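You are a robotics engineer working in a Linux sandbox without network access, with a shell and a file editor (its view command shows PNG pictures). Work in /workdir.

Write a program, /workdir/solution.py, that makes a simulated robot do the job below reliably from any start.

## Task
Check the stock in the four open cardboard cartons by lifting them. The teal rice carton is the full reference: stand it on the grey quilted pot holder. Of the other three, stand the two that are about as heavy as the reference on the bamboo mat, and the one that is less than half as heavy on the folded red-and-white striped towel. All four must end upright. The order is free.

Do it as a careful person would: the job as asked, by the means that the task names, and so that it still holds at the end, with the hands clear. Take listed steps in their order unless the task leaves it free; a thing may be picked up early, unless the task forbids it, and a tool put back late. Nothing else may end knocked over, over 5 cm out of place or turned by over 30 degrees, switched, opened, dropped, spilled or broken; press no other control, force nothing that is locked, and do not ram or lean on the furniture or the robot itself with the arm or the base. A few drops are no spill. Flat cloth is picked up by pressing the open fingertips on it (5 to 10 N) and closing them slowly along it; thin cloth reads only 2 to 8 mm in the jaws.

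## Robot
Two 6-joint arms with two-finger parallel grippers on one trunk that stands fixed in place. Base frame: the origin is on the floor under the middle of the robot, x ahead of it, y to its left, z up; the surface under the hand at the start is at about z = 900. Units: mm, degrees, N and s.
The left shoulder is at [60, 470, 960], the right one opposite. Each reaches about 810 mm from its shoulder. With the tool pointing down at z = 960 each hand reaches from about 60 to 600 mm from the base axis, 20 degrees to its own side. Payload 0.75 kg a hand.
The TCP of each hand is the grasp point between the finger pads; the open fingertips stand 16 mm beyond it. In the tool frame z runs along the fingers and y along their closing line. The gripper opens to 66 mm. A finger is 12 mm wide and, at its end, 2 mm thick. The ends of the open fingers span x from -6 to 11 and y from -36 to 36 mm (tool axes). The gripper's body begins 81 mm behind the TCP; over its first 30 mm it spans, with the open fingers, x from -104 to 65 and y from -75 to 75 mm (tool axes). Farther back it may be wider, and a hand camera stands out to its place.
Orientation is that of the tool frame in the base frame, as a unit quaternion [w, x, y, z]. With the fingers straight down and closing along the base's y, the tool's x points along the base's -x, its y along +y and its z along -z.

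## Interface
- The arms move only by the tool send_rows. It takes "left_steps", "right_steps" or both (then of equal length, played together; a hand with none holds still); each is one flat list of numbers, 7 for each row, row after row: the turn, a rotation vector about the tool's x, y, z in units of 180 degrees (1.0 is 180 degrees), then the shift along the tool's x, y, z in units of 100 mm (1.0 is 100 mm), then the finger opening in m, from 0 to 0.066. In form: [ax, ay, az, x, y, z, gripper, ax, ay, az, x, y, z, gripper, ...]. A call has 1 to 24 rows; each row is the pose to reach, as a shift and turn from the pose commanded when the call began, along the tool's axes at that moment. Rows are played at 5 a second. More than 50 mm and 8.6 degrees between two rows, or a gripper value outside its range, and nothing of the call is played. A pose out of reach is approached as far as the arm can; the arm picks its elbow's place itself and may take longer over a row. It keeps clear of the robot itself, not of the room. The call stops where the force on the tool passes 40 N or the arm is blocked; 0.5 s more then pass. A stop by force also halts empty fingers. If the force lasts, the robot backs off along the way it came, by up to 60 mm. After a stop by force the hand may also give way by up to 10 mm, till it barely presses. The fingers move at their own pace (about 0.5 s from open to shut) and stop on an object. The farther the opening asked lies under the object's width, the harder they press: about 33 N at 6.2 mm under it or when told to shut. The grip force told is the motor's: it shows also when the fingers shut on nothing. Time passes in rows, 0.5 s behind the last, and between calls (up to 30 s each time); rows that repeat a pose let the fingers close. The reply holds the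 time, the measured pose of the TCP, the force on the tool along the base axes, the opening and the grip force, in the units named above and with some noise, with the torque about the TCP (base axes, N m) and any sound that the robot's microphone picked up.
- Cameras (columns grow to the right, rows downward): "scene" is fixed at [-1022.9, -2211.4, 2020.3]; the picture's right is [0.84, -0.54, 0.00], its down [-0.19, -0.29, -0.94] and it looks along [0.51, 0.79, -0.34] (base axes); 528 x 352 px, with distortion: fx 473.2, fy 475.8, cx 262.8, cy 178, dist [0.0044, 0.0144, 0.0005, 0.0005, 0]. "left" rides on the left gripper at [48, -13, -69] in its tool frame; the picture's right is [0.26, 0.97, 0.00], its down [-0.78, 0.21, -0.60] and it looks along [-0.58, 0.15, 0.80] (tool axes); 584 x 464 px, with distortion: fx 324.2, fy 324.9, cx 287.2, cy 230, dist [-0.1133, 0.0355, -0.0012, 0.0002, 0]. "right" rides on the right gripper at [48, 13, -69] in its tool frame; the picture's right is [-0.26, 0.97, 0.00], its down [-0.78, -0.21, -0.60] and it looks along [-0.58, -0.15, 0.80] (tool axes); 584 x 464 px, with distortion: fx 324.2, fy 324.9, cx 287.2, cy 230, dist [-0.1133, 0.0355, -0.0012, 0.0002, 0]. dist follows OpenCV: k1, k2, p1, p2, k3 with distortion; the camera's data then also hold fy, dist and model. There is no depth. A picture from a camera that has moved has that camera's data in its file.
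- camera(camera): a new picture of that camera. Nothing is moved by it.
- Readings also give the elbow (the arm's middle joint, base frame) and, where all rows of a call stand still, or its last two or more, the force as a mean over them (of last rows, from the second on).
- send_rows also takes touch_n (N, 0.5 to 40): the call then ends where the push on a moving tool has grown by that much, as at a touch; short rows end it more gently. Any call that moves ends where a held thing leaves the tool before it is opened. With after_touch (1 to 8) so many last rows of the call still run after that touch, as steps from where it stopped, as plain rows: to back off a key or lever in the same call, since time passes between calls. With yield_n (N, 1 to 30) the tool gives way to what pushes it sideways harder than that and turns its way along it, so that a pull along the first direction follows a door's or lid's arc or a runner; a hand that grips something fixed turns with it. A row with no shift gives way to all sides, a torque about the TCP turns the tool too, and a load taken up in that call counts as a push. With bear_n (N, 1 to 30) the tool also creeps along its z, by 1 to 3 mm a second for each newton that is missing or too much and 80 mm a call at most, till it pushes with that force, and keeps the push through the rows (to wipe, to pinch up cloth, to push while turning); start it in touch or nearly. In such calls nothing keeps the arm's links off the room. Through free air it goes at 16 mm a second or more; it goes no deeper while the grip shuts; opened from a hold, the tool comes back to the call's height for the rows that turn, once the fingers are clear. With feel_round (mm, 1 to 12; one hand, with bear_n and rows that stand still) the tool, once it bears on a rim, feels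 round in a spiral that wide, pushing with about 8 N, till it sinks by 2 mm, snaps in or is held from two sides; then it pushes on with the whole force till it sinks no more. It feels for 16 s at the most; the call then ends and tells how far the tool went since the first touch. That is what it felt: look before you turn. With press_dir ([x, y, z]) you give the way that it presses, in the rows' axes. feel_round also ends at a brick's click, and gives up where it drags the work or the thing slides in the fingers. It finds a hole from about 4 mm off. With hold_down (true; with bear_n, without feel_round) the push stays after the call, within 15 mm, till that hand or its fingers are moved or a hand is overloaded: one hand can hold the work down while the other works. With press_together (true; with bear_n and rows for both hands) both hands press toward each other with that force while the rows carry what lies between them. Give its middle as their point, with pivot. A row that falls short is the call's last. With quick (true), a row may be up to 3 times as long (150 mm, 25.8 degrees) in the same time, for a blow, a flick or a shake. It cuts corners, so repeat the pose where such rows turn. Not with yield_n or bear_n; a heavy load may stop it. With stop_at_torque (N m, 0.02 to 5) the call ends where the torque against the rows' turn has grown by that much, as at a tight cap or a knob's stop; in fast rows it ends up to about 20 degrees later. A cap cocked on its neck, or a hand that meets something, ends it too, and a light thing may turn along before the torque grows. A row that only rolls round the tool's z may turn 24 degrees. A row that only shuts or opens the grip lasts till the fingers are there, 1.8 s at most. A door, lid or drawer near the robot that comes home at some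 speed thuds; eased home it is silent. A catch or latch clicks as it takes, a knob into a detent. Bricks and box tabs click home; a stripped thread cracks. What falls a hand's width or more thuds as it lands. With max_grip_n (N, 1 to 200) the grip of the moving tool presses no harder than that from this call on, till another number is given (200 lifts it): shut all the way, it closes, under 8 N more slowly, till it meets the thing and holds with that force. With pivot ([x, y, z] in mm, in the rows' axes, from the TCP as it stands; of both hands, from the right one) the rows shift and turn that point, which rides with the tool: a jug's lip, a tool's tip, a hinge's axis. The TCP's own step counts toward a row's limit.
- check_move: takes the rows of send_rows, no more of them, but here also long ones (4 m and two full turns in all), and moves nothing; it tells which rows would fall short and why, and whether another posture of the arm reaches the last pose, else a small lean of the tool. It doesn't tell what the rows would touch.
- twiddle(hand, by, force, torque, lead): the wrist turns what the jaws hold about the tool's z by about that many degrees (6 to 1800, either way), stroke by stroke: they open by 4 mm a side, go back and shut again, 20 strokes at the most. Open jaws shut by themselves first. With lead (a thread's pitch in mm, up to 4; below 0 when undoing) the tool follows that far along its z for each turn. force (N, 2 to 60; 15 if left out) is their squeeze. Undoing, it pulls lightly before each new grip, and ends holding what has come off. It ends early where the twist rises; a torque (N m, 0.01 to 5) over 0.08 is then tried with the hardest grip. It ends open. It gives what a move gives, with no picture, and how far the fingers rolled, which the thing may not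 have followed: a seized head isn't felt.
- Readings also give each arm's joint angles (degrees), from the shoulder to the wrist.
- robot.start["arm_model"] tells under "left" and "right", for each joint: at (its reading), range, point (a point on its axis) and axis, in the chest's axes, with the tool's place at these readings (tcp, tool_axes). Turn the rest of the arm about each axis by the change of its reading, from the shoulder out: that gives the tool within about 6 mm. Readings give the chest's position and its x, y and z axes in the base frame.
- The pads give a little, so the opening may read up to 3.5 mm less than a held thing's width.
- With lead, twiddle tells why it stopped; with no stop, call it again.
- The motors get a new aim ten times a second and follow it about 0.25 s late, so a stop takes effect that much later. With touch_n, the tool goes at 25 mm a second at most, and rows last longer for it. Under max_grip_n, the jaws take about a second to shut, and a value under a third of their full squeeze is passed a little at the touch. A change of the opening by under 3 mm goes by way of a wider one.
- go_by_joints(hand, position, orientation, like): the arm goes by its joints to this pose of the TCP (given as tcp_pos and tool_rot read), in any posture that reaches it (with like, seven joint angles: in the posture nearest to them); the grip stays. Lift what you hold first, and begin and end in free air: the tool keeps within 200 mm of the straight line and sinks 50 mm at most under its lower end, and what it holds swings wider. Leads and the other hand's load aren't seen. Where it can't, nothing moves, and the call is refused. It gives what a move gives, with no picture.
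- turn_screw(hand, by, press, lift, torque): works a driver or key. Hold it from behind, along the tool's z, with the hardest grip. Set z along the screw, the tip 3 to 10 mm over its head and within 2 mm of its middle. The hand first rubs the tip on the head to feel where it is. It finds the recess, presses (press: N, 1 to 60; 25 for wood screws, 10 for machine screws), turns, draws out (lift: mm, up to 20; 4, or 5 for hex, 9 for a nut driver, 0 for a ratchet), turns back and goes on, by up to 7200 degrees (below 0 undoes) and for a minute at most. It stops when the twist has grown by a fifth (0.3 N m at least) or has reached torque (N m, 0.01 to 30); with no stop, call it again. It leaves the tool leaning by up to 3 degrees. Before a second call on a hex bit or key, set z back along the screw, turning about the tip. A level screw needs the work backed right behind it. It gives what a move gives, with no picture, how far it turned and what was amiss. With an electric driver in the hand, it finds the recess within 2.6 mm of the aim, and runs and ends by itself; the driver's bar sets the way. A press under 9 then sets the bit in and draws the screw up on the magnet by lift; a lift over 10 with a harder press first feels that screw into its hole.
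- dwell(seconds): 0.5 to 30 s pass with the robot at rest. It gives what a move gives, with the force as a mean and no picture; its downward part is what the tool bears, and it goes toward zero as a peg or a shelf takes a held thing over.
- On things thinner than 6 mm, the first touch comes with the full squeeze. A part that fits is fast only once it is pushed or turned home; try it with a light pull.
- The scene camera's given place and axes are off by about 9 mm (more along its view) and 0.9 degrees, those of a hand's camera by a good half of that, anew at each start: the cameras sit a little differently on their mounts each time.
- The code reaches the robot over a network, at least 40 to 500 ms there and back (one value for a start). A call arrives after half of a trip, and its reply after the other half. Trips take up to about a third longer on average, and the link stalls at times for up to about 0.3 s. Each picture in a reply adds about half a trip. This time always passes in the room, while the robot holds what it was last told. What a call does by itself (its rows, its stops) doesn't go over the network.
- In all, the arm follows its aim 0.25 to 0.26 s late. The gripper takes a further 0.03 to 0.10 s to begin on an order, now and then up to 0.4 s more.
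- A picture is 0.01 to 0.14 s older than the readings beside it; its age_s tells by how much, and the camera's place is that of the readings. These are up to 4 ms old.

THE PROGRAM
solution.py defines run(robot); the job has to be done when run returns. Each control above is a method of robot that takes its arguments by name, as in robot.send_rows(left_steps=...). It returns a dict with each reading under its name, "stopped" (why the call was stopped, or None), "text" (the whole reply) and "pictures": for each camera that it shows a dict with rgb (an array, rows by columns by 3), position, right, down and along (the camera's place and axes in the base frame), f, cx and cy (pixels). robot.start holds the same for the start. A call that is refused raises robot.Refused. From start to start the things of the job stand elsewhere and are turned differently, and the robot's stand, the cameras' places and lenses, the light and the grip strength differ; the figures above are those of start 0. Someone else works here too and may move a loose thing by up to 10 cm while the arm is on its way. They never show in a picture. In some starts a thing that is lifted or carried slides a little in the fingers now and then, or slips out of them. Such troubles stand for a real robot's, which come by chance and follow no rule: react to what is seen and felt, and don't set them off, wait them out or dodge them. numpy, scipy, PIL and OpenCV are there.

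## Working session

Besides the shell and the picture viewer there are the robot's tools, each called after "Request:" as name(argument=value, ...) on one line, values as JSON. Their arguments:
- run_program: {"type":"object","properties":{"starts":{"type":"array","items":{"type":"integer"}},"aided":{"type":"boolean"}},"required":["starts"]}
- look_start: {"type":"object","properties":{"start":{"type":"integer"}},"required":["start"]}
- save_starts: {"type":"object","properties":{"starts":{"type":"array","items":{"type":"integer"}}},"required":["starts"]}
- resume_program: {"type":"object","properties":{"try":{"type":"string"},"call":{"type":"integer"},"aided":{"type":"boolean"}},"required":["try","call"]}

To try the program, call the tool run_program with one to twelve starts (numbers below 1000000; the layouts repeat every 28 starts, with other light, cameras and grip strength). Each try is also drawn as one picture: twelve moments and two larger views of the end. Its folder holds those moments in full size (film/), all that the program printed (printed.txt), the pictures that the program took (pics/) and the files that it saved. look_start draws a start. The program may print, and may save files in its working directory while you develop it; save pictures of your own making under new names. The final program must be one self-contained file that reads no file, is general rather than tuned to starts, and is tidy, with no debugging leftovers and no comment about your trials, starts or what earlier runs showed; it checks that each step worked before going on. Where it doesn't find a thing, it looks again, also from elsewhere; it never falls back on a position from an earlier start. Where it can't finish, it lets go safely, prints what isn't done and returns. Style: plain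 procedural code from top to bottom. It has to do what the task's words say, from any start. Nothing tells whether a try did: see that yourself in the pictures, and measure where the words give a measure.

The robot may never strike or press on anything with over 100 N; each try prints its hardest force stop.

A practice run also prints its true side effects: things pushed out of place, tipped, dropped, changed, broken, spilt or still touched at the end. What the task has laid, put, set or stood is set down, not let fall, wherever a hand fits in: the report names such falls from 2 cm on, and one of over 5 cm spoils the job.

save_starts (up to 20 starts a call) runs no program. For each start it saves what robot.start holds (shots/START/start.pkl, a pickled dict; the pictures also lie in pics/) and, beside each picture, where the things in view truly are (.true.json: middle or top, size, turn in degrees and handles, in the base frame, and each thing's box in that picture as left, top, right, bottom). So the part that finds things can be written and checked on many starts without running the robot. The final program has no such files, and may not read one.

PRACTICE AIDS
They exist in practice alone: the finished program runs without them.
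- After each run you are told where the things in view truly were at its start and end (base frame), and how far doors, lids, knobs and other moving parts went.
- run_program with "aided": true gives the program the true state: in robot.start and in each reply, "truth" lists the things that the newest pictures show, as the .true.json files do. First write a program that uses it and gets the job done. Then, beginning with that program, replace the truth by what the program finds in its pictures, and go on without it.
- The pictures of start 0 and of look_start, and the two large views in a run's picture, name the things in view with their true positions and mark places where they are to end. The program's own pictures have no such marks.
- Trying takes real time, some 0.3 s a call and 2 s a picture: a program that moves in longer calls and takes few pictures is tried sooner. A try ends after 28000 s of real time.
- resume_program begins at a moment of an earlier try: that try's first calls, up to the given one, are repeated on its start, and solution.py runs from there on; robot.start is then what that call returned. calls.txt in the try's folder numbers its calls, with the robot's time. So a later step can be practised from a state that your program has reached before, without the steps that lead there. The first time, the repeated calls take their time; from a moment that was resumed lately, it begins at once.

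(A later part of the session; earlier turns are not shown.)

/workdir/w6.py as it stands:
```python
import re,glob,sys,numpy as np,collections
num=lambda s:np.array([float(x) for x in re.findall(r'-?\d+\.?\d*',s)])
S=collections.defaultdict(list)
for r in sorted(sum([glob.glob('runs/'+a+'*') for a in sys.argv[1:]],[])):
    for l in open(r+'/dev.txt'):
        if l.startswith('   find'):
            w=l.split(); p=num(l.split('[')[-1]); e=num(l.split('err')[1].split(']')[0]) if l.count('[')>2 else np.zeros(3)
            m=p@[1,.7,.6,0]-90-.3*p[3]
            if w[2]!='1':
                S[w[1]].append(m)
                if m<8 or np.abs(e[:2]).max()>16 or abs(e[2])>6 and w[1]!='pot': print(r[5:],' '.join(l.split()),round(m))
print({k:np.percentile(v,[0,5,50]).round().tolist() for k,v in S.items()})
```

Request:
run_program(starts=[100,101,102,103,104,105,106,107,108,109,110,111], aided=true)

```text
start 100: the program ran to its end; ended at 638 s after 273 calls; force stops 0; side effects: none; picture: runs/022_start100/film.png
truly, at the start (base frame, mm): fragrant rice box middle [330.0, 160.0, 985.0], turned 0.0 degrees; pot holder middle [352.0, 339.0, 906.0], turned 15.0 degrees; tea box middle [290.0, -253.0, 939.0], turned 67.0 degrees; folded tea towel middle [343.0, -466.0, 909.0], turned 72.0 degrees; pasta box middle [298.0, 58.0, 995.0], turned 173.0 degrees; bamboo mat middle [580.0, -20.0, 902.0], turned -90.0 degrees; dishwasher tablet box middle [339.0, -52.0, 987.0], turned 18.0 degrees
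truly, at the end (base frame, mm): fragrant rice box middle [351.0, 319.0, 995.0], turned 15.0 degrees; pot holder middle [352.0, 338.0, 906.0], turned 15.0 degrees; tea box middle [340.0, -461.0, 956.0], turned -19.0 degrees; folded tea towel middle [343.0, -466.0, 908.0], turned 72.0 degrees; pasta box middle [526.0, 131.0, 1000.0], turned 180.0 degrees; bamboo mat middle [580.0, -20.0, 902.0], turned -90.0 degrees; dishwasher tablet box middle [546.0, -148.0, 992.0], turned -1.0 degrees
The rice carton weighs 5.8 N.
The tablets carton weighs 6.6 N.
The tea carton weighs 1.8 N.
The pasta carton weighs 5.7 N.

start 101: the program ran to its end; ended at 540 s after 276 calls; force stops 0; side effects: none; picture: runs/022_start101/film.png
truly, at the start (base frame, mm): fragrant rice box middle [330.0, 154.0, 985.0], turned 0.0 degrees; pot holder middle [405.0, 424.0, 906.0], turned 57.0 degrees; tea box middle [330.0, -206.0, 939.0], turned 0.0 degrees; folded tea towel middle [402.0, -391.0, 908.0], turned 86.0 degrees; pasta box middle [342.0, 60.0, 995.0], turned -151.0 degrees; bamboo mat middle [580.0, -26.0, 902.0], turned -90.0 degrees; dishwasher tablet box middle [342.0, -97.0, 987.0], turned -166.0 degrees
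truly, at the end (base frame, mm): fragrant rice box middle [412.0, 405.0, 995.0], turned 12.0 degrees; pot holder middle [404.0, 423.0, 906.0], turned 57.0 degrees; tea box middle [392.0, -387.0, 956.0], turned 86.0 degrees; folded tea towel middle [402.0, -390.0, 908.0], turned 87.0 degrees; pasta box middle [527.0, 140.0, 1000.0], turned 180.0 degrees; bamboo mat middle [580.0, -26.0, 902.0], turned -90.0 degrees; dishwasher tablet box middle [564.0, -159.0, 992.0], turned 180.0 degrees
The rice carton weighs 5.4 N.
The tablets carton weighs 6.2 N.
The tea carton weighs 1.7 N.
The pasta carton weighs 5.8 N.

start 102: the program ran to its end; ended at 709 s after 319 calls; force stops 0; side effects: none; picture: runs/022_start102/film.png
truly, at the start (base frame, mm): fragrant rice box middle [380.0, 309.0, 985.0], turned 0.0 degrees; pot holder middle [390.0, 532.0, 906.0], turned -53.0 degrees; tea box middle [394.0, -85.0, 939.0], turned -58.0 degrees; folded tea towel middle [503.0, -332.0, 908.0], turned 149.0 degrees; pasta box middle [347.0, 208.0, 995.0], turned -147.0 degrees; bamboo mat middle [630.0, 129.0, 902.0], turned -90.0 degrees; dishwasher tablet box middle [380.0, 79.0, 987.0], turned 0.0 degrees
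truly, at the end (base frame, mm): fragrant rice box middle [377.0, 517.0, 995.0], turned -8.0 degrees; pot holder middle [390.0, 532.0, 906.0], turned -53.0 degrees; tea box middle [500.0, -332.0, 956.0], turned -120.0 degrees; folded tea towel middle [504.0, -332.0, 908.0], turned 148.0 degrees; pasta box middle [588.0, 279.0, 1000.0], turned -180.0 degrees; bamboo mat middle [630.0, 129.0, 902.0], turned -90.0 degrees; dishwasher tablet box middle [584.0, 132.0, 992.0], turned 0.0 degrees
The rice carton weighs 6.1 N.
The tea carton weighs 1.8 N.
The tablets carton weighs 6.8 N.
The tablets carton needs another go: it slipped out of the fingers.
The pasta carton weighs 5.6 N.

start 103: the program ran to its end; ended at 636 s after 270 calls; force stops 0; side effects: none; picture: runs/022_start103/film.png
truly, at the start (base frame, mm): fragrant rice box middle [418.0, 125.0, 985.0], turned -139.0 degrees; pot holder middle [547.0, 392.0, 906.0], turned 135.0 degrees; tea box middle [372.0, -224.0, 939.0], turned -5.0 degrees; folded tea towel middle [374.0, -394.0, 908.0], turned 17.0 degrees; pasta box middle [380.0, 29.0, 995.0], turned 0.0 degrees; bamboo mat middle [630.0, -41.0, 902.0], turned -90.0 degrees; dishwasher tablet box middle [362.0, -97.0, 987.0], turned -25.0 degrees
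truly, at the end (base frame, mm): fragrant rice box middle [550.0, 396.0, 995.0], turned -149.0 degrees; pot holder middle [547.0, 392.0, 906.0], turned 135.0 degrees; tea box middle [374.0, -391.0, 956.0], turned 16.0 degrees; folded tea towel middle [375.0, -393.0, 908.0], turned 17.0 degrees; pasta box middle [586.0, 70.0, 1000.0], turned -45.0 degrees; bamboo mat middle [630.0, -41.0, 902.0], turned -90.0 degrees; dishwasher tablet box middle [584.0, -185.0, 992.0], turned 0.0 degrees
The rice carton weighs 5.6 N.
The tea carton weighs 1.6 N.
The tablets carton weighs 6.5 N.
The pasta carton weighs 6.1 N.

start 104: the program ran to its end; ended at 608 s after 308 calls; force stops 0; side effects: none; picture: runs/022_start104/film.png
truly, at the start (base frame, mm): fragrant rice box middle [315.0, 110.0, 985.0], turned 4.0 degrees; pot holder middle [353.0, 332.0, 906.0], turned -47.0 degrees; tea box middle [332.0, -286.0, 939.0], turned -169.0 degrees; folded tea towel middle [487.0, -476.0, 908.0], turned 180.0 degrees; pasta box middle [294.0, -9.0, 995.0], turned 1.0 degrees; bamboo mat middle [580.0, -67.0, 902.0], turned -90.0 degrees; dishwasher tablet box middle [341.0, -185.0, 987.0], turned 176.0 degrees
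truly, at the end (base frame, mm): fragrant rice box middle [339.0, 316.0, 995.0], turned -1.0 degrees; pot holder middle [355.0, 331.0, 906.0], turned -47.0 degrees; tea box middle [480.0, -481.0, 956.0], turned -89.0 degrees; folded tea towel middle [487.0, -476.0, 908.0], turned 180.0 degrees; pasta box middle [520.0, -227.0, 1000.0], turned 0.0 degrees; bamboo mat middle [580.0, -67.0, 902.0], turned -90.0 degrees; dishwasher tablet box middle [522.0, -81.0, 992.0], turned -105.0 degrees
The rice carton weighs 5.7 N.
The tea carton needs another go: it isn't where it was.
The tablets carton weighs 6.5 N.
The tea carton weighs 1.5 N.
The pasta carton weighs 5.6 N.

start 105: the program ran to its end; ended at 523 s after 270 calls; force stops 0; side effects: none; picture: runs/022_start105/film.png
truly, at the start (base frame, mm): fragrant rice box middle [401.0, 84.0, 985.0], turned -7.0 degrees; pot holder middle [560.0, 283.0, 906.0], turned 101.0 degrees; tea box middle [314.0, -308.0, 939.0], turned 175.0 degrees; folded tea towel middle [537.0, -444.0, 908.0], turned -5.0 degrees; pasta box middle [376.0, -17.0, 995.0], turned 30.0 degrees; bamboo mat middle [630.0, -100.0, 902.0], turned -90.0 degrees; dishwasher tablet box middle [324.0, -150.0, 987.0], turned 168.0 degrees
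truly, at the end (base frame, mm): fragrant rice box middle [561.0, 287.0, 995.0], turned 12.0 degrees; pot holder middle [556.0, 283.0, 906.0], turned 101.0 degrees; tea box middle [533.0, -441.0, 956.0], turned 174.0 degrees; folded tea towel middle [537.0, -444.0, 908.0], turned -5.0 degrees; pasta box middle [599.0, -40.0, 1000.0], turned 32.0 degrees; bamboo mat middle [630.0, -100.0, 902.0], turned -90.0 degrees; dishwasher tablet box middle [602.0, -227.0, 992.0], turned 179.0 degrees
The rice carton weighs 5.8 N.
The tea carton weighs 1.5 N.
The tablets carton weighs 6.0 N.
The pasta carton weighs 5.8 N.

start 106: the program ran to its end; ended at 628 s after 275 calls; force stops 1, the hardest at 40 N; side effects: none; picture: runs/022_start106/film.png
truly, at the start (base frame, mm): fragrant rice box middle [330.0, 338.0, 985.0], turned 0.0 degrees; pot holder middle [469.0, 512.0, 906.0], turned 177.0 degrees; tea box middle [346.0, -59.0, 939.0], turned 67.0 degrees; folded tea towel middle [428.0, -300.0, 908.0], turned 103.0 degrees; pasta box middle [315.0, 221.0, 995.0], turned 49.0 degrees; bamboo mat middle [585.0, 100.0, 902.0], turned 98.0 degrees; dishwasher tablet box middle [330.0, 108.0, 987.0], turned 0.0 degrees
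truly, at the end (base frame, mm): fragrant rice box middle [458.0, 516.0, 995.0], turned -3.0 degrees; pot holder middle [458.0, 512.0, 906.0], turned 177.0 degrees; tea box middle [425.0, -296.0, 956.0], turned 13.0 degrees; folded tea towel middle [429.0, -299.0, 908.0], turned 102.0 degrees; pasta box middle [521.0, 239.0, 1000.0], turned 8.0 degrees; bamboo mat middle [585.0, 100.0, 902.0], turned 98.0 degrees; dishwasher tablet box middle [516.0, 112.0, 992.0], turned -83.0 degrees
The rice carton weighs 5.7 N.
The tea carton weighs 1.7 N.
The tablets carton weighs 6.6 N.
The pasta carton weighs 5.6 N.

start 107: the program ran to its end; ended at 894 s after 430 calls; force stops 0; side effects: pot holder was pushed out of place; picture: runs/022_start107/film.png
truly, at the start (base frame, mm): fragrant rice box middle [371.0, 230.0, 985.0], turned -150.0 degrees; pot holder middle [371.0, 476.0, 906.0], turned 93.0 degrees; tea box middle [405.0, -98.0, 939.0], turned -178.0 degrees; folded tea towel middle [425.0, -364.0, 908.0], turned 93.0 degrees; pasta box middle [413.0, 104.0, 995.0], turned -177.0 degrees; bamboo mat middle [630.0, 70.0, 902.0], turned -90.0 degrees; dishwasher tablet box middle [387.0, 7.0, 987.0], turned 170.0 degrees
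truly, at the end (base frame, mm): fragrant rice box middle [350.0, 563.0, 995.0], turned -145.0 degrees; pot holder middle [327.0, 578.0, 906.0], turned 127.0 degrees; tea box middle [423.0, -364.0, 956.0], turned -178.0 degrees; folded tea towel middle [427.0, -363.0, 908.0], turned 93.0 degrees; pasta box middle [591.0, 59.0, 1000.0], turned 120.0 degrees; bamboo mat middle [630.0, 70.0, 902.0], turned -90.0 degrees; dishwasher tablet box middle [591.0, 219.0, 992.0], turned 180.0 degrees
The rice carton needs another go: it slid down in the fingers.
The rice carton weighs 6.2 N.
The tea carton weighs 2.0 N.
The pasta carton weighs 5.7 N.
The tablets carton weighs 6.6 N.

start 108: the program ran to its end; ended at 859 s after 377 calls; force stops 0; side effects: none; picture: runs/022_start108/film.png
truly, at the start (base frame, mm): fragrant rice box middle [389.0, 189.0, 985.0], turned 175.0 degrees; pot holder middle [385.0, 388.0, 906.0], turned 130.0 degrees; tea box middle [382.0, -155.0, 939.0], turned -5.0 degrees; folded tea towel middle [508.0, -355.0, 908.0], turned 76.0 degrees; pasta box middle [393.0, 92.0, 995.0], turned 10.0 degrees; bamboo mat middle [648.0, 13.0, 902.0], turned -89.0 degrees; dishwasher tablet box middle [358.0, -25.0, 987.0], turned 16.0 degrees
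truly, at the end (base frame, mm): fragrant rice box middle [388.0, 397.0, 995.0], turned 176.0 degrees; pot holder middle [382.0, 388.0, 906.0], turned 130.0 degrees; tea box middle [508.0, -349.0, 956.0], turned -14.0 degrees; folded tea towel middle [509.0, -355.0, 908.0], turned 76.0 degrees; pasta box middle [581.0, 178.0, 1000.0], turned 1.0 degrees; bamboo mat middle [648.0, 13.0, 902.0], turned -89.0 degrees; dishwasher tablet box middle [599.0, -146.0, 992.0], turned 0.0 degrees
The rice carton weighs 5.4 N.
The tea carton weighs 1.8 N.
The pasta carton weighs 5.8 N.
The tablets carton weighs 6.5 N.
The tablets carton needs another go: it slipped out of the fingers.
The tablets carton needs another go: it slipped out of the fingers.

start 109: the program ran to its end; ended at 678 s after 326 calls; force stops 0; side effects: none; picture: runs/022_start109/film.png
truly, at the start (base frame, mm): fragrant rice box middle [330.0, 125.0, 985.0], turned 0.0 degrees; pot holder middle [374.0, 326.0, 906.0], turned 86.0 degrees; tea box middle [330.0, -235.0, 939.0], turned 0.0 degrees; folded tea towel middle [462.0, -410.0, 908.0], turned 55.0 degrees; pasta box middle [351.0, 2.0, 995.0], turned 148.0 degrees; bamboo mat middle [580.0, -55.0, 902.0], turned -90.0 degrees; dishwasher tablet box middle [312.0, -152.0, 987.0], turned 0.0 degrees
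truly, at the end (base frame, mm): fragrant rice box middle [388.0, 336.0, 995.0], turned -2.0 degrees; pot holder middle [369.0, 329.0, 906.0], turned 86.0 degrees; tea box middle [463.0, -404.0, 956.0], turned -35.0 degrees; folded tea towel middle [462.0, -410.0, 908.0], turned 55.0 degrees; pasta box middle [556.0, 49.0, 1000.0], turned 149.0 degrees; bamboo mat middle [580.0, -55.0, 902.0], turned -90.0 degrees; dishwasher tablet box middle [559.0, -186.0, 992.0], turned 0.0 degrees
The rice carton weighs 5.8 N.
The tablets carton weighs 6.5 N.
The tea carton weighs 1.4 N.
The pasta carton weighs 5.7 N.
The pasta carton needs another go: it slipped out of the fingers.

start 110: the program ran to its end; ended at 679 s after 330 calls; force stops 0; side effects: none; picture: runs/022_start110/film.png
truly, at the start (base frame, mm): fragrant rice box middle [451.0, -34.0, 985.0], turned -2.0 degrees; pot holder middle [568.0, 219.0, 906.0], turned -172.0 degrees; tea box middle [382.0, -349.0, 939.0], turned 175.0 degrees; folded tea towel middle [406.0, -540.0, 908.0], turned 35.0 degrees; pasta box middle [382.0, -122.0, 995.0], turned -160.0 degrees; bamboo mat middle [670.0, -200.0, 902.0], turned -90.0 degrees; dishwasher tablet box middle [403.0, -227.0, 987.0], turned 174.0 degrees
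truly, at the end (base frame, mm): fragrant rice box middle [564.0, 236.0, 995.0], turned 143.0 degrees; pot holder middle [569.0, 219.0, 906.0], turned -172.0 degrees; tea box middle [403.0, -536.0, 956.0], turned 124.0 degrees; folded tea towel middle [406.0, -540.0, 908.0], turned 35.0 degrees; pasta box middle [638.0, -152.0, 1000.0], turned -165.0 degrees; bamboo mat middle [670.0, -200.0, 902.0], turned -90.0 degrees; dishwasher tablet box middle [639.0, -331.0, 992.0], turned 180.0 degrees
The tea carton weighs 1.5 N.
The tablets carton weighs 6.4 N.
The pasta carton weighs 5.6 N.
The rice carton weighs 6.1 N.

start 111: the program ran to its end; ended at 812 s after 405 calls; force stops 0; side effects: none; picture: runs/022_start111/film.png
truly, at the start (base frame, mm): fragrant rice box middle [372.0, 125.0, 985.0], turned -2.0 degrees; pot holder middle [447.0, 319.0, 906.0], turned -175.0 degrees; tea box middle [360.0, -230.0, 939.0], turned -35.0 degrees; folded tea towel middle [477.0, -415.0, 909.0], turned 112.0 degrees; pasta box middle [342.0, 20.0, 995.0], turned 0.0 degrees; bamboo mat middle [592.0, -50.0, 902.0], turned -90.0 degrees; dishwasher tablet box middle [342.0, -100.0, 987.0], turned 0.0 degrees
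truly, at the end (base frame, mm): fragrant rice box middle [443.0, 328.0, 995.0], turned 5.0 degrees; pot holder middle [447.0, 319.0, 906.0], turned -175.0 degrees; tea box middle [473.0, -410.0, 956.0], turned 22.0 degrees; folded tea towel middle [477.0, -414.0, 908.0], turned 112.0 degrees; pasta box middle [563.0, 59.0, 1000.0], turned -31.0 degrees; bamboo mat middle [592.0, -50.0, 902.0], turned -90.0 degrees; dishwasher tablet box middle [559.0, -181.0, 992.0], turned -1.0 degrees
The rice carton needs another go: it slipped out of the fingers.
The rice carton weighs 5.3 N.
The tablets carton needs another go: it slid down in the fingers.
The tea carton weighs 1.7 N.
The tablets carton needs another go: it slid down in the fingers.
The tablets carton weighs 6.6 N.
The pasta carton weighs 5.8 N.
```

```bash
cd /workdir; cat > r.sh <<'E'
python3 rep.py $1 > v/r.txt; grep -v "^  [a-z][a-z][a-z] [lr] .*looks2.* gerr\[[ -]*[0-5] [ -]*[0-5] [ -]*[0-7]\].* h[23][0-9]-[34][0-9] .*F[123][0-9]$" v/r.txt | sed 's/cpu.*//; s/ t[01]\b//g'; python3 w6.py $1 | grep -v "towel . . 120\|holder . . 120"; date
E
sh r.sh 022
```

```text
== 022_start100 ric m30 pas m25 tab m30 tea m4 
== 022_start101 ric m25 pas m16 tab m41 tea m3 
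== 022_start102 ric m25 pas m32 tab m19 tea m5 
  tab l t35 d30 c2.6 W6.8 looks2 hov[ 1  2 -1] ng5 dz-2 gerr[ 1 -1  0] dip12 h2-34 tilt2 F31
   !! STOP 179 carry tablets stopped in row 9 (left hand): the held thing left the tool; the commanded pose is now the 
>> The tablets carton needs another go: it slipped out of the fingers.
  tab l t-40 d24 c4.2 W looks2 hov[ 2 -2  0] ng4 dz2 gerr[ 0 -1  2] dip12 h36-50 tilt4 sd7 z4 F29
== 022_start103 ric m27 pas m33 tab m19 tea m5 
== 022_start104 ric m23 pas m19 tab m28 tea m3 
  tea r t20 d36 c1.2 W looks3 hov[ 20 -37  60] F14
   !! moved tea [ 332. -286.    0. -169.    0.] -> [ 327. -354.    0. -166.    0.] in close_in tea call 88
   weak find tea 1 0 40 [ 355.8 -317.9   71.6] err [28.8 36.1 57.6] [34 54 80 81]
   weak find tea 1 7 40 [ 325.8 -328.7  143.7] err [ -1.2  25.3 -50.3] [ 39  82  71 100]
>> The tea carton needs another go: it isn't where it was.
  tab r t35 d30 c1.9 W6.5 looks4 hov[ 8  4 -9] ng4 dz0 gerr[-1  2  1] dip14 h28-36 tilt1 sd5 z6 F36
   weak find tablets 1 0 40 [ 344.5 -181.3  166.5] err [ 3.5  3.7 -9.5] [ 44  97  66 100]
== 022_start105 ric m31 pas m42 tab m36 tea m1 
== 022_start106 ric m35 pas m35 tab m36 tea m5 
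   !! STOP 2  stopped in row 5 (right hand): the force on the tool passed its limit at 40 N (the reading
   !! moved other pot holder [469.  512.    0.5 177.    0. ] -> [458.  512.    0.5 177.    0. ] in set_down rice call 62
  tab l t35 d30 c1.9 W6.6 looks2 hov[6 1 0] ng4 dz-2 gerr[ 0 -2  2] dip12 h24-50 tilt1 sd7 z4 F33
== 022_start107 ric m35 pas m46 tab m25 tea m4 
  ric l t5 d36 c-2.5 W looks2 hov[3 0 0] ng4 dz0 gerr[ -4  -1 -17] dip0 F21
>> The rice carton needs another go: it slid down in the fingers.
  ric l t5 d36 c-1.5 W6.2 looks2 hov[3 0 1] ng4 dz-2 gerr[-1  4  1] dip14 h2-32 tilt5 sd1 z2 t5 F24
   !! moved other pot holder [371.  476.    0.5  93.    0. ] -> [369.  485.    0.5  94.    0. ] in carry rice call 104
   !! moved other pot holder [369.  485.    0.5  94.    0. ] -> [354.  533.    0.5 108.    0. ] in carry rice call 105
   !! moved other pot holder [354.  533.    0.5 108.    0. ] -> [329.  577.    0.5 126.    0. ] in carry rice call 106
== 022_start108 ric m33 pas m15 tab m13 tea m6 
  tab r t-40 d24 c5.1 W6.5 looks2 hov[ 2 -1  0] ng4 dz2 gerr[ 2 -4  0] dip14 h2-38 tilt2 F25
>> The tablets carton needs another go: it slipped out of the fingers.
   !! STOP 245 let_go tablets stopped in row 1 (right hand): the held thing left the tool; the commanded pose is now the
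  tab r t-40 d24 c5.8 W looks2 hov[-2  1  1] ng4 dz3 gerr[-1 -3 -3] dip14 h6-34 tilt4 F21
>> The tablets carton needs another go: it slipped out of the fingers.
   !! STOP 294 let_go tablets stopped in row 1 (right hand): the held thing left the tool; the commanded pose is now the
  tab r t-40 d24 c6.7 W looks2 hov[0 2 1] ng4 dz0 gerr[-2  0 -1] dip20 h38-54 tilt5 sd7 z8 t2 F33
== 022_start109 ric m26 pas m49 tab m43 tea m6 
   !! moved other pot holder [374.  326.    0.5  86.    0. ] -> [370.  326.    0.5  86.    0. ] in set_down rice call 63
   !! moved rice [379. 309.  10.  -3.   1.] -> [388. 336.  10.  -2.   1.] in let_go rice call 67
  pas l t50 d36S c4.2 W5.7 looks2 hov[-4  0 -2] ng4 dz-0 gerr[0 2 2] dip15 h3-36 tilt3 F23
   !! STOP 245 carry pasta stopped in row 8 (left hand): the held thing left the tool; the commanded pose is now the 
>> The pasta carton needs another go: it slipped out of the fingers.
== 022_start110 ric m27 pas m42 tab m34 tea m3 
== 022_start111 ric m32 pas m44 tab m31 tea m6 
  ric l t5 d36 c-2.5 W looks2 hov[ 0  0 -2] ng5 dz-1 gerr[ 15  38 -39] F25
>> The rice carton needs another go: it slipped out of the fingers.
   !! moved rice [388. 162.   2.  -2.   6.] -> [388. 153.   0.  -2.   0.] in let_go rice call 43
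   !! STOP 43 let_go rice stopped in row 1 (left hand): the held thing left the tool; the commanded pose is now the 
  tab r t35 d30 c1.8 W looks2 hov[ 5  1 -1] ng4 dz-1 gerr[ -3  -6 -30] dip0 F20
>> The tablets carton needs another go: it slid down in the fingers.
  tab r t30 d36 c2.1 W looks2 hov[ 5  1 -1] ng4 dz1 gerr[  2  -2 -20] dip0 F21
>> The tablets carton needs another go: it slid down in the fingers.
{'pasta': [68.0, 71.0, 78.0], 'tablets': [55.0, 74.0, 87.0], 'rice': [48.0, 61.0, 84.0], 'tea': [69.0, 71.0, 88.0], 'towel': [25.0, 33.0, 48.0], 'pot': [3.0, 14.0, 29.0], 'mat': [50.0, 56.0, 87.0]}
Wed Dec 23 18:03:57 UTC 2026
```

```bash
cd /workdir && wc -l src/*.py && cat src/1_base.py src/5_move.py
```

```text
  134 src/1_base.py
  176 src/2_calib.py
  134 src/3_find.py
  252 src/4_plan.py
  135 src/5_move.py
  251 src/6_job.py
 1082 total
"""Weigh four open cartons by lifting them and stand each on the pad that its weight calls for.

The hand cameras survey the counter; its speckles calibrate the cameras and the arms. Each carton
is pinched by a long wall, weighed against the empty hand, carried low and set down by touch.
Units are mm, degrees and N. A place on the counter is (x, y, yaw); a pose is (position, axes).
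"""
from types import SimpleNamespace

import cv2
import numpy as np
from scipy.spatial.transform import Rotation

COUNTER = 900.0
REFERENCE = "rice"
CARTONS = ("rice", "pasta", "tablets", "tea")
PADS = ("mat", "towel", "pot holder")
SIZE = {"rice": (115, 48, 170), "pasta": (122, 56, 190), "tablets": (150, 72, 175),
        "tea": (140, 66, 78), "mat": (420, 280, 5), "towel": (152, 157, 16),
        "pot holder": (186, 186, 11)}
MOUTH = {"rice": (105, 37), "pasta": (111, 43), "tablets": (138, 55), "tea": (122, 49)}
WORK_AREA = ((200, 820), (-720, 720))
GRAIN = 1.5

SIDE = {"left": 1.0, "right": -1.0}
UPPER_ARM, FOREARM, HAND_LENGTH, ELBOW_CRANK = 305.9, 300.0, 199.7, 11.23
JOINT_LOW = np.array([-100, -60, 22, -150, 12, -168])
JOINT_HIGH = np.array([120, 66, 150, 150, 121, 168])
JOINT_SPARE = 3.5
BACKLASH = np.array([0.11, 0.72, 0.33, 0.08, 0.19, 0.11])
LEAN_BACK = np.array([0.0, 1, 0, 0, 0, 0])
WEIGHING_STROKE = np.array([0.0, 2.0, 1.7, 0, 0, 0])
LOOKOUTS = np.array([[-8.0, -17, 74, 34, 117, 48], [19, 3, 42, 38, 109, 113], [28, 17, 36, 35, 85, 112],
                     [44, 13, 38, 28, 94, 119]])
LOOKOUT_CHANGES = np.array([[0.0, 0, 0, 0, 0, 0], [10, -4, 0, -12, 0, -45]])
UP = np.array([0.0, 0.0, 1.0])
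TOOL_AHEAD = np.array([[0.0, 0, 1], [0, 1, 0], [-1, 0, 0]])
JAWS_WIDE = 66.0
PINCH_POINT = np.array([2.5, 0.0, 15.0])
WALL = 4.0
CARRY_HEIGHT = 35.0
WEIGHING_HEIGHT = 42.0
HOVER = 25.0
OVERHANG = 15.0
DIP_HEIGHT = 15.0
LIGHT_SHARE = 0.62
LIKELY_FULL_WEIGHT = 5.0
REGRIP_COST = 2.5
LIKENESS_WEIGHTS = np.array([1.0, 0.7, 0.6, 0.0])
ARM_UNKNOWNS = 19
VIEW_SLACK = np.array([1.2, 1.2, 1.2, 0.3, 0.3, 0.3])


# ---------------------------------------------------------------- geometry and kinematics

def turn(axis, degrees):
    """Rotation matrices about base axis 0, 1 or 2, for one angle or an array of them."""
    angle = np.radians(degrees)
    i, j = (axis + 1) % 3, (axis + 2) % 3
    matrix = np.zeros(np.shape(angle) + (3, 3))
    matrix[..., axis, axis] = 1
    matrix[..., i, i] = matrix[..., j, j] = np.cos(angle)
    matrix[..., j, i] = np.sin(angle)
    matrix[..., i, j] = -np.sin(angle)
    return matrix


def from_rotvec(degrees):
    return Rotation.from_rotvec(degrees, degrees=True).as_matrix()


def to_rotvec(matrix):
    return Rotation.from_matrix(matrix).as_rotvec(degrees=True)


def wrap(degrees, period=360):
    return (degrees + period / 2) % period - period / 2


def grid(*axes):
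    return np.stack(np.meshgrid(*axes, indexing="ij"), -1).reshape(-1, len(axes)).astype(float)


def placed(points, places):
    """Points of a thing's own frame (origin under its middle) in the base frame, for each place."""
    places = np.asarray(places, float)
    origin = places * [1, 1, 0] + COUNTER * UP
    return points @ turn(2, -places[..., 2]) + origin[..., None, :]


def seen_from(points, place):
    """Points of the base frame in the own frame of a thing at that place."""
    return (points - [place[0], place[1], COUNTER]) @ turn(2, place[2])


def shoulder(hand):
    return np.array([60.0, 470.0 * SIDE[hand], 960.0])


def joints_for(hand, position, axes):
    """Joint angles for tool poses. Out of reach, the elbow comes out straight."""
    wrist = position - HAND_LENGTH * axes[..., 2] - shoulder(hand)
    bearing = np.degrees(np.arctan2(wrist[..., 1], wrist[..., 0]))
    rise = np.arctan2(wrist[..., 2], np.hypot(wrist[..., 0], wrist[..., 1]))
    reach = np.clip(np.linalg.norm(wrist, axis=-1), 50, UPPER_ARM + FOREARM - 0.01)
    excess = UPPER_ARM ** 2 - FOREARM ** 2
    upper = np.degrees(rise + np.arccos((reach ** 2 + excess) / (2 * UPPER_ARM * reach)))
    fore = np.degrees(rise - np.arccos((reach ** 2 - excess) / (2 * FOREARM * reach)))
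    rest = turn(1, fore) @ turn(2, -bearing) @ axes @ TOOL_AHEAD.T
    twist = np.degrees(np.arctan2(rest[..., 1, 0], -rest[..., 2, 0]))
    pitch = np.degrees(np.arccos(np.clip(rest[..., 0, 0], -1, 1)))
    roll = np.degrees(np.arctan2(rest[..., 0, 1], rest[..., 0, 2]))
    sign = -SIDE[hand]
    return np.stack([sign * bearing, 90 - upper - ELBOW_CRANK, upper + ELBOW_CRANK - fore,
                     sign * twist, pitch, sign * roll], -1)


def joint_margin(joints):
    return np.minimum(joints - JOINT_LOW, JOINT_HIGH - joints).min(-1)


def arm_at(hand, joints):
    """Elbow, wrist, tool pose and joint axes for one set of joint angles or an array of them."""
    q = np.moveaxis(np.asarray(joints, float), -1, 0)
    sign = -SIDE[hand]
    base = turn(2, sign * q[0])
    fore = base @ turn(1, q[1] + q[2] - 90) @ turn(0, sign * q[3])
    axes = fore @ turn(1, q[4]) @ turn(0, sign * q[5]) @ TOOL_AHEAD
    elbow = shoulder(hand) + UPPER_ARM * (base @ turn(1, q[1] + ELBOW_CRANK))[..., 2]
    wrist = elbow + FOREARM * fore[..., 0]
    hinges = [base[..., 2], base[..., 1], base[..., 1], fore[..., 0], fore[..., 1], axes[..., 2]]
    return SimpleNamespace(elbow=elbow, wrist=wrist, tcp=wrist + HAND_LENGTH * axes[..., 2],
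                           axes=axes, hinges=hinges)



# ---------------------------------------------------------------- moving the arms

def read_joints(cell, hand):
    return np.delete(np.array(cell.reading[hand + "_joint angles"], float), 2)


def misreading(cell, hand, joints):
    """Shift and turn from the tool's pose as the joints read it to its true pose."""
    return error_basis(hand, joints, arm_at(hand, joints).tcp)[:, :-6] @ cell.arm_errors[hand][:-6]


def true_pose(cell, hand):
    joints = read_joints(cell, hand)
    arm, change = arm_at(hand, joints), misreading(cell, hand, joints)
    return arm.tcp + change[:3], from_rotvec(change[3:]) @ arm.axes


def joints_to_read(cell, hand, pose):
    """What the joints read when the tool truly is at this pose."""
    change = misreading(cell, hand, joints_for(hand, *pose))
    return joints_for(hand, pose[0] - change[:3], from_rotvec(-change[3:]) @ pose[1])


def paced(hand, stations, pace):
    """Rows of joint angles through the stations that ease in and out and keep under pace mm a row."""
    stations = np.array(stations)
    between = np.linspace(0, len(stations) - 1, 200)
    fine = np.transpose([np.interp(between, range(len(stations)), angles) for angles in stations.T])
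    arm = arm_at(hand, fine)
    turns = np.linalg.norm(to_rotvec(arm.axes[1:] @ arm.axes[:-1].transpose(0, 2, 1)), axis=1)
    way = np.r_[0, np.cumsum(np.maximum(np.linalg.norm(np.diff(arm.tcp, axis=0), axis=1), 5.5 * turns) + 1e-6)]
    share = np.linspace(0, 1, 1 + int(np.ceil(1.5 * way[-1] / pace)))[1:]
    eased = share ** 2 * (3 - 2 * share) * way[-1]
    return np.transpose([np.interp(eased, way, angles) for angles in fine.T])


def play(cell, hand, stations, pace, rest=1):
    """Take the joints through these readings. Tells whether the arm ran to the end.

    The soft joints rest off their commands. The commands keep the present offset and cross each
    joint's backlash as it turns round.
    """
    now = read_joints(cell, hand)
    lead = cell.aim[hand] - now
    rows = np.vstack([now, now, paced(hand, [now, *stations], pace)] + [stations[-1]] * rest)
    slack = [cell.slack[hand]]
    for k, row in enumerate(rows):
        ahead = rows[min(k + 3, len(rows) - 1)] - row
        slack.append(np.clip(slack[-1] + np.clip(ahead / 0.15, -0.7, 0.7), -1, 1))
    aims = np.clip(rows + lead + np.subtract(slack[1:], slack[0]) * BACKLASH,
                   JOINT_LOW - JOINT_SPARE, JOINT_HIGH + JOINT_SPARE)
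    for batch in np.array_split(range(len(aims)), -(-len(aims) // 24)):
        base, goal = arm_at(hand, cell.aim[hand]), arm_at(hand, aims[batch])
        steps = np.c_[to_rotvec(base.axes.T @ goal.axes) / 180, (goal.tcp - base.tcp) @ base.axes / 100,
                      np.full(len(batch), cell.jaws[hand] / 1000)]
        cell.reading.pop(hand + "_mean force", None)
        cell.reading.update(cell.robot.send_rows(**{hand + "_steps": steps.ravel().tolist()}))
        if cell.reading["stopped"]:
            cell.aim[hand], cell.slack[hand] = read_joints(cell, hand), np.zeros(6)
            return False
        cell.aim[hand], cell.slack[hand] = aims[batch[-1]], slack[batch[-1] + 1]
    return True


def move(cell, hand, poses, pace):
    """Take the tool through these true poses. Gives the way that is left to the last one."""
    play(cell, hand, [joints_to_read(cell, hand, pose) for pose in poses], pace)
    return poses[-1][0] - true_pose(cell, hand)[0]


def settle(cell, hand, pose, tolerance):
    """Move to a pose in free air and correct till it is met within the tolerance, by the tool's axes."""
    for _ in range(5):
        miss = move(cell, hand, [pose], 20)
        if (abs(miss @ pose[1]) < tolerance).all():
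            return
    if np.linalg.norm(miss) > 12:
        raise RuntimeError(f"the {hand} hand doesn't get to its pose")


def set_jaws(cell, hand, opening):
    cell.jaws[hand] = opening
    if not any(play(cell, hand, [read_joints(cell, hand)], 10) for _ in range(3)):
        raise RuntimeError("the jaws were stopped")


def travel(cell, hand, goal):
    """Take the empty hand to these joint angles, leaning the arm back as far as the cartons need."""
    for _ in range(3):
        now = read_joints(cell, hand)
        for lean in (0, 8, 16, 24, 32):
            stations = [now, now - lean * LEAN_BACK, goal - lean * LEAN_BACK, goal]
            arm = arm_at(hand, np.vstack([now, paced(hand, stations, 15)]))
            gap = hand_gap(hand, arm.tcp, arm.axes, cell.jaws[hand], cell.things)
            from_ends = np.linalg.norm(arm.tcp[:, None] - arm.tcp[[0, -1]], axis=-1)
            if (gap >= np.minimum(45, (gap[[0, -1]] - 5 + 0.2 * from_ends).min(1))).all():
                break
        if play(cell, hand, stations[1:], 32) and abs(read_joints(cell, hand) - goal).max() < 8:
            return
    raise RuntimeError(f"the {hand} arm doesn't get through")


def park(cell, hand):
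    """Draw the hand back to its own side and open it. Naming the pose outright renews its command."""
    travel(cell, hand, LOOKOUTS[0])
    arm = arm_at(hand, LOOKOUTS[0])
    cell.reading.update(cell.robot.go_by_joints(
        hand=hand, position=arm.tcp.tolist(), like=np.insert(LOOKOUTS[0], 2, 0).tolist(),
        orientation=np.roll(Rotation.from_matrix(arm.axes).as_quat(), 1).tolist()))
    cell.aim[hand], cell.slack[hand] = LOOKOUTS[0], np.zeros(6)
    if cell.jaws[hand] < JAWS_WIDE:
        set_jaws(cell, hand, JAWS_WIDE)


def felt_support(cell, hand):
    """The upward push on the tool, read along the slant on which the joints' friction shows least."""
    outward = np.cross(arm_at(hand, read_joints(cell, hand)).hinges[1], UP)
    return cell.reading.get(hand + "_mean force", cell.reading[hand + "_contact_force"]) @ (UP - 0.65 * outward)


def felt_load(cell, hand, sense):
    """The downward pull on the tool, from strokes in which the joints' friction cancels; None if stopped.

    The strokes go up and back for a sense of 1, down and back for -1.
    """
    pushes = []
    for way in (sense, -sense) * 2:
        joints = read_joints(cell, hand)
        arm = arm_at(hand, joints)
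        stroke = arm_at(hand, joints - way * WEIGHING_STROKE).wrist - arm.wrist
        if not play(cell, hand, [joints_for(hand, arm.tcp + stroke, arm.axes)], 10, rest=3):
            return None
        pushes.append(felt_support(cell, hand))
    return -np.mean(pushes)
```

```bash
cd /workdir && cat src/6_job.py
```

```text
# ---------------------------------------------------------------- the steps of the job

def look(cell, hand):
    view = make_view(cell.robot.camera(camera=hand)["pictures"][hand], hand, read_joints(cell, hand))
    correct_view(view, cell.arm_errors[hand])
    view.hidden = cell.fingers.get(hand)
    return view


def add_view(cell, view):
    for other in cell.views:
        link_views(view, other)
    cell.views.append(view)


def locate(cell, name):
    """Look for a thing in the survey's views and tell whether its place is sure.

    A pad with a carton on it shows poorly, so it keeps its last place unless it has clearly moved.
    """
    things = cell.things
    place = find(name, cell.views, things, 120) if name in things else None
    if name in PADS and name in things and gap_to_cartons(placed(UP[None], things[name]), things)[0] < 0:
        if place is None or np.linalg.norm((place - things[name])[:2]) < 28:
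            return True
    place = find(name, cell.views, things) if place is None else place
    if place is not None:
        things[name] = place
    elif name in CARTONS:
        things.pop(name, None)
    return place is not None


def survey(cell):
    """Look over the counter with both hands and find all things, from further viewpoints if need be."""
    cell.views = []
    for change in LOOKOUT_CHANGES:
        for hand in SIDE:
            for joints in LOOKOUTS + change:
                travel(cell, hand, joints)
                add_view(cell, look(cell, hand))
            park(cell, hand)
            cell.fingers[hand] = finger_mask([view for view in cell.views if view.hand == hand])
        for view in cell.views:
            view.hidden = cell.fingers[view.hand]
        calibrate(cell.views, cell.arm_errors)
        found = [locate(cell, name) for name in sorted(SIZE, key=lambda name: -SIZE[name][2])]
        if all(found):
            return


def viewing_pose(name, grip, things):
    """A pose near the grip from which the hand's camera sees the carton's whole mouth."""
    place = things[name]
    mouth = placed((SIZE[name][2] + ground_under(place, things)) * UP[None], place)[0]
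    tilts, leans, distances = grid(range(-40, 56, 5), range(-30, 31, 10), (85, 110, 135)).T
    axes = turn(2, place[2]) @ grip.axes @ turn(1, grip.tilt - tilts) @ turn(0, leans)
    position = mouth + 28 * axes[..., 0] - distances[:, None] * axes[..., 2]
    cost = (abs(tilts + 5) / 25 + abs(tilts - grip.tilt) / 60 + abs(leans) / 15 + abs(distances - 110) / 50
            + 5 * ramp(tilts, 20, 55) ** 2 + strain(grip.hand, (position, axes))
            + 3 * shortfall(hand_gap(grip.hand, position, axes, JAWS_WIDE, things), 20, 45))
    if np.isinf(cost.min()):
        raise RuntimeError("there is no room to look at it")
    return position[cost.argmin()], axes[cost.argmin()]


def offset_from(place, other):
    """Where the other place lies from this one: along it, across it and turned."""
    return np.r_[seen_from(other, place)[:2], other[2] - place[2]]


def load_at(cell, hand, pose, sense):
    for _ in range(3):
        settle(cell, hand, pose, 5)
        load = felt_load(cell, hand, sense)
        if load is not None:
            return load
    raise RuntimeError("the weighing strokes were stopped")


def close_in(cell, name, grip):
    """Find the carton anew from near by and from right over it. Gives the load that the empty hand feels there.

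    From right over it, the offset along the carton shows poorly, the more so the more the hand is tilted.
    """
    hand, things = grip.hand, cell.things
    planned = things[name]
    for _ in range(2):
        travel(cell, hand, joints_to_read(cell, hand, viewing_pose(name, grip, things)))
        add_view(cell, look(cell, hand))
        calibrate(cell.views, cell.arm_errors)
        place = find(name, cell.views[-1:], things, 40)
        if place is None or (abs(offset_from(planned, place)) > (20, 15, 8)).any():
            raise RuntimeError("it isn't where it was")
        things[name] = place
        empty = load_at(cell, hand, hover_pose(grip, place, things, HOVER), 1)
        closer = find(name, [look(cell, hand)], things, 40)
        if closer is not None and (abs(offset_from(place, closer)) < (max(15, grip.tilt - 15), 7, 5)).all():
            things[name] = place + turn(2, place[2]) @ (offset_from(place, closer) * (0, 0.7, 0.5))
            break
    return empty


def holding(cell, hand):
    return cell.jaws[hand] == 0 and cell.reading[hand + "_grip_width"] > 0.8


def grasp(cell, name, grip):
    """Lower the fingers past the rim and shut them. If they land on the rim, look again and go a little aside."""
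    hand, things = grip.hand, cell.things
    aside = 0.0
    for _ in range(3):
        across = turn(2, things[name][2])[:, 1]
        place = things[name] + aside * across
        set_jaws(cell, hand, grip.opening)
        settle(cell, hand, hover_pose(grip, place, things, 14), (4, 0.25 * grip.play, 4))
        for share in (0.4, 0.75, 1):
            miss = move(cell, hand, [hover_pose(grip, place, things, -share * grip.depth)], 10)
            if miss[2] < -9 or cell.reading["stopped"]:
                break
        else:
            things[name] = place
            set_jaws(cell, hand, 0)
            if not holding(cell, hand) or abs(cell.reading[hand + "_grip_width"] - grip.width) > 7:
                raise RuntimeError("the jaws missed it")
            return
        aside = -aside if aside else -np.copysign(0.6 * grip.play, miss @ across)
        settle(cell, hand, hover_pose(grip, place, things, HOVER), 8)
        set_jaws(cell, hand, JAWS_WIDE)
        close_in(cell, name, grip)
    raise RuntimeError("the fingers don't get past its rim")


def check_hold(cell, name, grip):
    """Note where the held carton has got to, and give its height over the counter."""
    position, axes = true_pose(cell, grip.hand)
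    yaw = cell.things[name][2]
    yaw += to_rotvec(axes @ (turn(2, yaw) @ grip.axes).T)[2]
    x, y, z = position - turn(2, yaw) @ grip.tcp
    cell.things[name] = np.array([x, y, yaw])
    if not holding(cell, grip.hand):
        raise RuntimeError("it slipped out of the fingers")
    return z - COUNTER


def lower(cell, name, grip, floor):
    """Lower the carton in short steps, no farther than this height over its ground. Tells whether it landed.

    It has landed when the hand stops following or is pushed up.
    """
    position, axes = grip_pose(grip, cell.things[name], ground_under(cell.things[name], cell.things))
    height = true_pose(cell, grip.hand)[0][2] - position[2]
    held_up = 0.0
    for _ in range(30):
        if height < floor or not holding(cell, grip.hand):
            break
        step = np.clip(height - 12, 4, 8)
        short = -move(cell, grip.hand, [(position + (height - step) * UP, axes)], 8)[2]
        height += short - step
        held_up = max(0, held_up + min(short / step, 1) - 0.3)
        if held_up > 1.7 or felt_support(cell, grip.hand) > (10 if held_up > 0.25 else 18):
            return True
    return False


def lift(cell, name, grip, empty):
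    """Lift the carton and weigh it. A dip then shows whether it has slid down in the fingers: it lands early."""
    place = cell.things[name]
    pose = grip_pose(grip, place, ground_under(place, cell.things) + WEIGHING_HEIGHT)
    settle(cell, grip.hand, pose, 5)
    check_hold(cell, name, grip)
    weight = cell.weights[name] if name in cell.weights else load_at(cell, grip.hand, pose, -1) - empty
    cell.things[name] = place
    if lower(cell, name, grip, DIP_HEIGHT):
        set_jaws(cell, grip.hand, grip.opening)
        raise RuntimeError("it slid down in the fingers")
    check_hold(cell, name, grip)
    if name not in cell.weights:
        cell.weights[name] = weight
        print(f"The {name} carton weighs {weight:.1f} N.")


def carry(cell, name, grip, route):
    """Follow the route in short stages, each of which corrects the height. A low carton is raised first."""
    for _ in range(25):
        if check_hold(cell, name, grip) < CARRY_HEIGHT - 14:
            settle(cell, grip.hand, grip_pose(grip, cell.things[name], CARRY_HEIGHT), 6)
        way = np.cumsum(np.linalg.norm(np.diff(route, axis=0, prepend=[cell.things[name]]), axis=1))
        stage = route[:max(1, (way <= way[-1] / np.ceil(way[-1] / 80) + 1).sum())]
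        move(cell, grip.hand, [grip_pose(grip, place, CARRY_HEIGHT) for place in stage], 25)
        check_hold(cell, name, grip)
        nearest = np.linalg.norm(stage - cell.things[name], axis=1).argmin()
        route = route[nearest + 1 if cell.reading["stopped"] else len(stage):]
        if not len(route):
            cell.things[name] = stage[-1]
            return
    raise RuntimeError("the arm doesn't get through with it")


def let_go(cell, name, grip):
    """Set down what is still held, open the jaws and draw the fingers out of the carton."""
    hand = grip.hand
    lower(cell, name, grip, -22)
    if holding(cell, hand):
        set_jaws(cell, hand, min(JAWS_WIDE, cell.reading[hand + "_grip_width"] + 28))
    clear = hover_pose(grip, cell.things[name], cell.things, HOVER)
    if true_pose(cell, hand)[0][2] < clear[0][2] - 8:
        settle(cell, hand, clear, 8)


def shift_carton(cell, plan):
    """Pick a carton up and, unless its weight calls for another pad, carry it along the plan's route."""
    name, grip = plan.name, plan.grip
    expected = pad_for(name, cell.weights)
    empty = close_in(cell, name, grip)
    grasp(cell, name, grip)
    lift(cell, name, grip, empty)
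    if pad_for(name, cell.weights) == expected:
        fading = np.linspace(1, 0, len(plan.route))[1:, None]
        carry(cell, name, grip, plan.route[1:] + fading * (cell.things[name] - plan.route[0]))


def run(robot):
    cell = SimpleNamespace(robot=robot, reading=dict(robot.start), things={}, weights={}, views=[], fingers={},
                           arm_errors=dict.fromkeys(SIDE, np.zeros(ARM_UNKNOWNS)),
                           jaws=dict.fromkeys(SIDE, JAWS_WIDE), slack=dict.fromkeys(SIDE, np.zeros(6)))
    cell.aim = {hand: read_joints(cell, hand) for hand in SIDE}
    failures = dict.fromkeys(CARTONS, 0)
    try:
        for hand in SIDE:
            travel(cell, hand, read_joints(cell, hand) - 15 * LEAN_BACK)
        for hand in SIDE:
            park(cell, hand)
        survey(cell)
        for _ in range(16):
            plan = next_move(cell.things, cell.weights, failures)
            if plan is None:
                break
            try:
                shift_carton(cell, plan)
            except (RuntimeError, robot.Refused) as trouble:
                failures[plan.name] += 1
                print(f"The {plan.name} carton needs another go: {trouble}.")
            let_go(cell, plan.name, plan.grip)
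            park(cell, plan.grip.hand)
            survey(cell)
    except (RuntimeError, robot.Refused) as trouble:
        print(f"Stopping: {trouble}.")
    for name in unfinished(cell.things, cell.weights):
        print(f"Not done: the {name} carton isn't seen standing on the {pad_for(name, cell.weights)}.")
```

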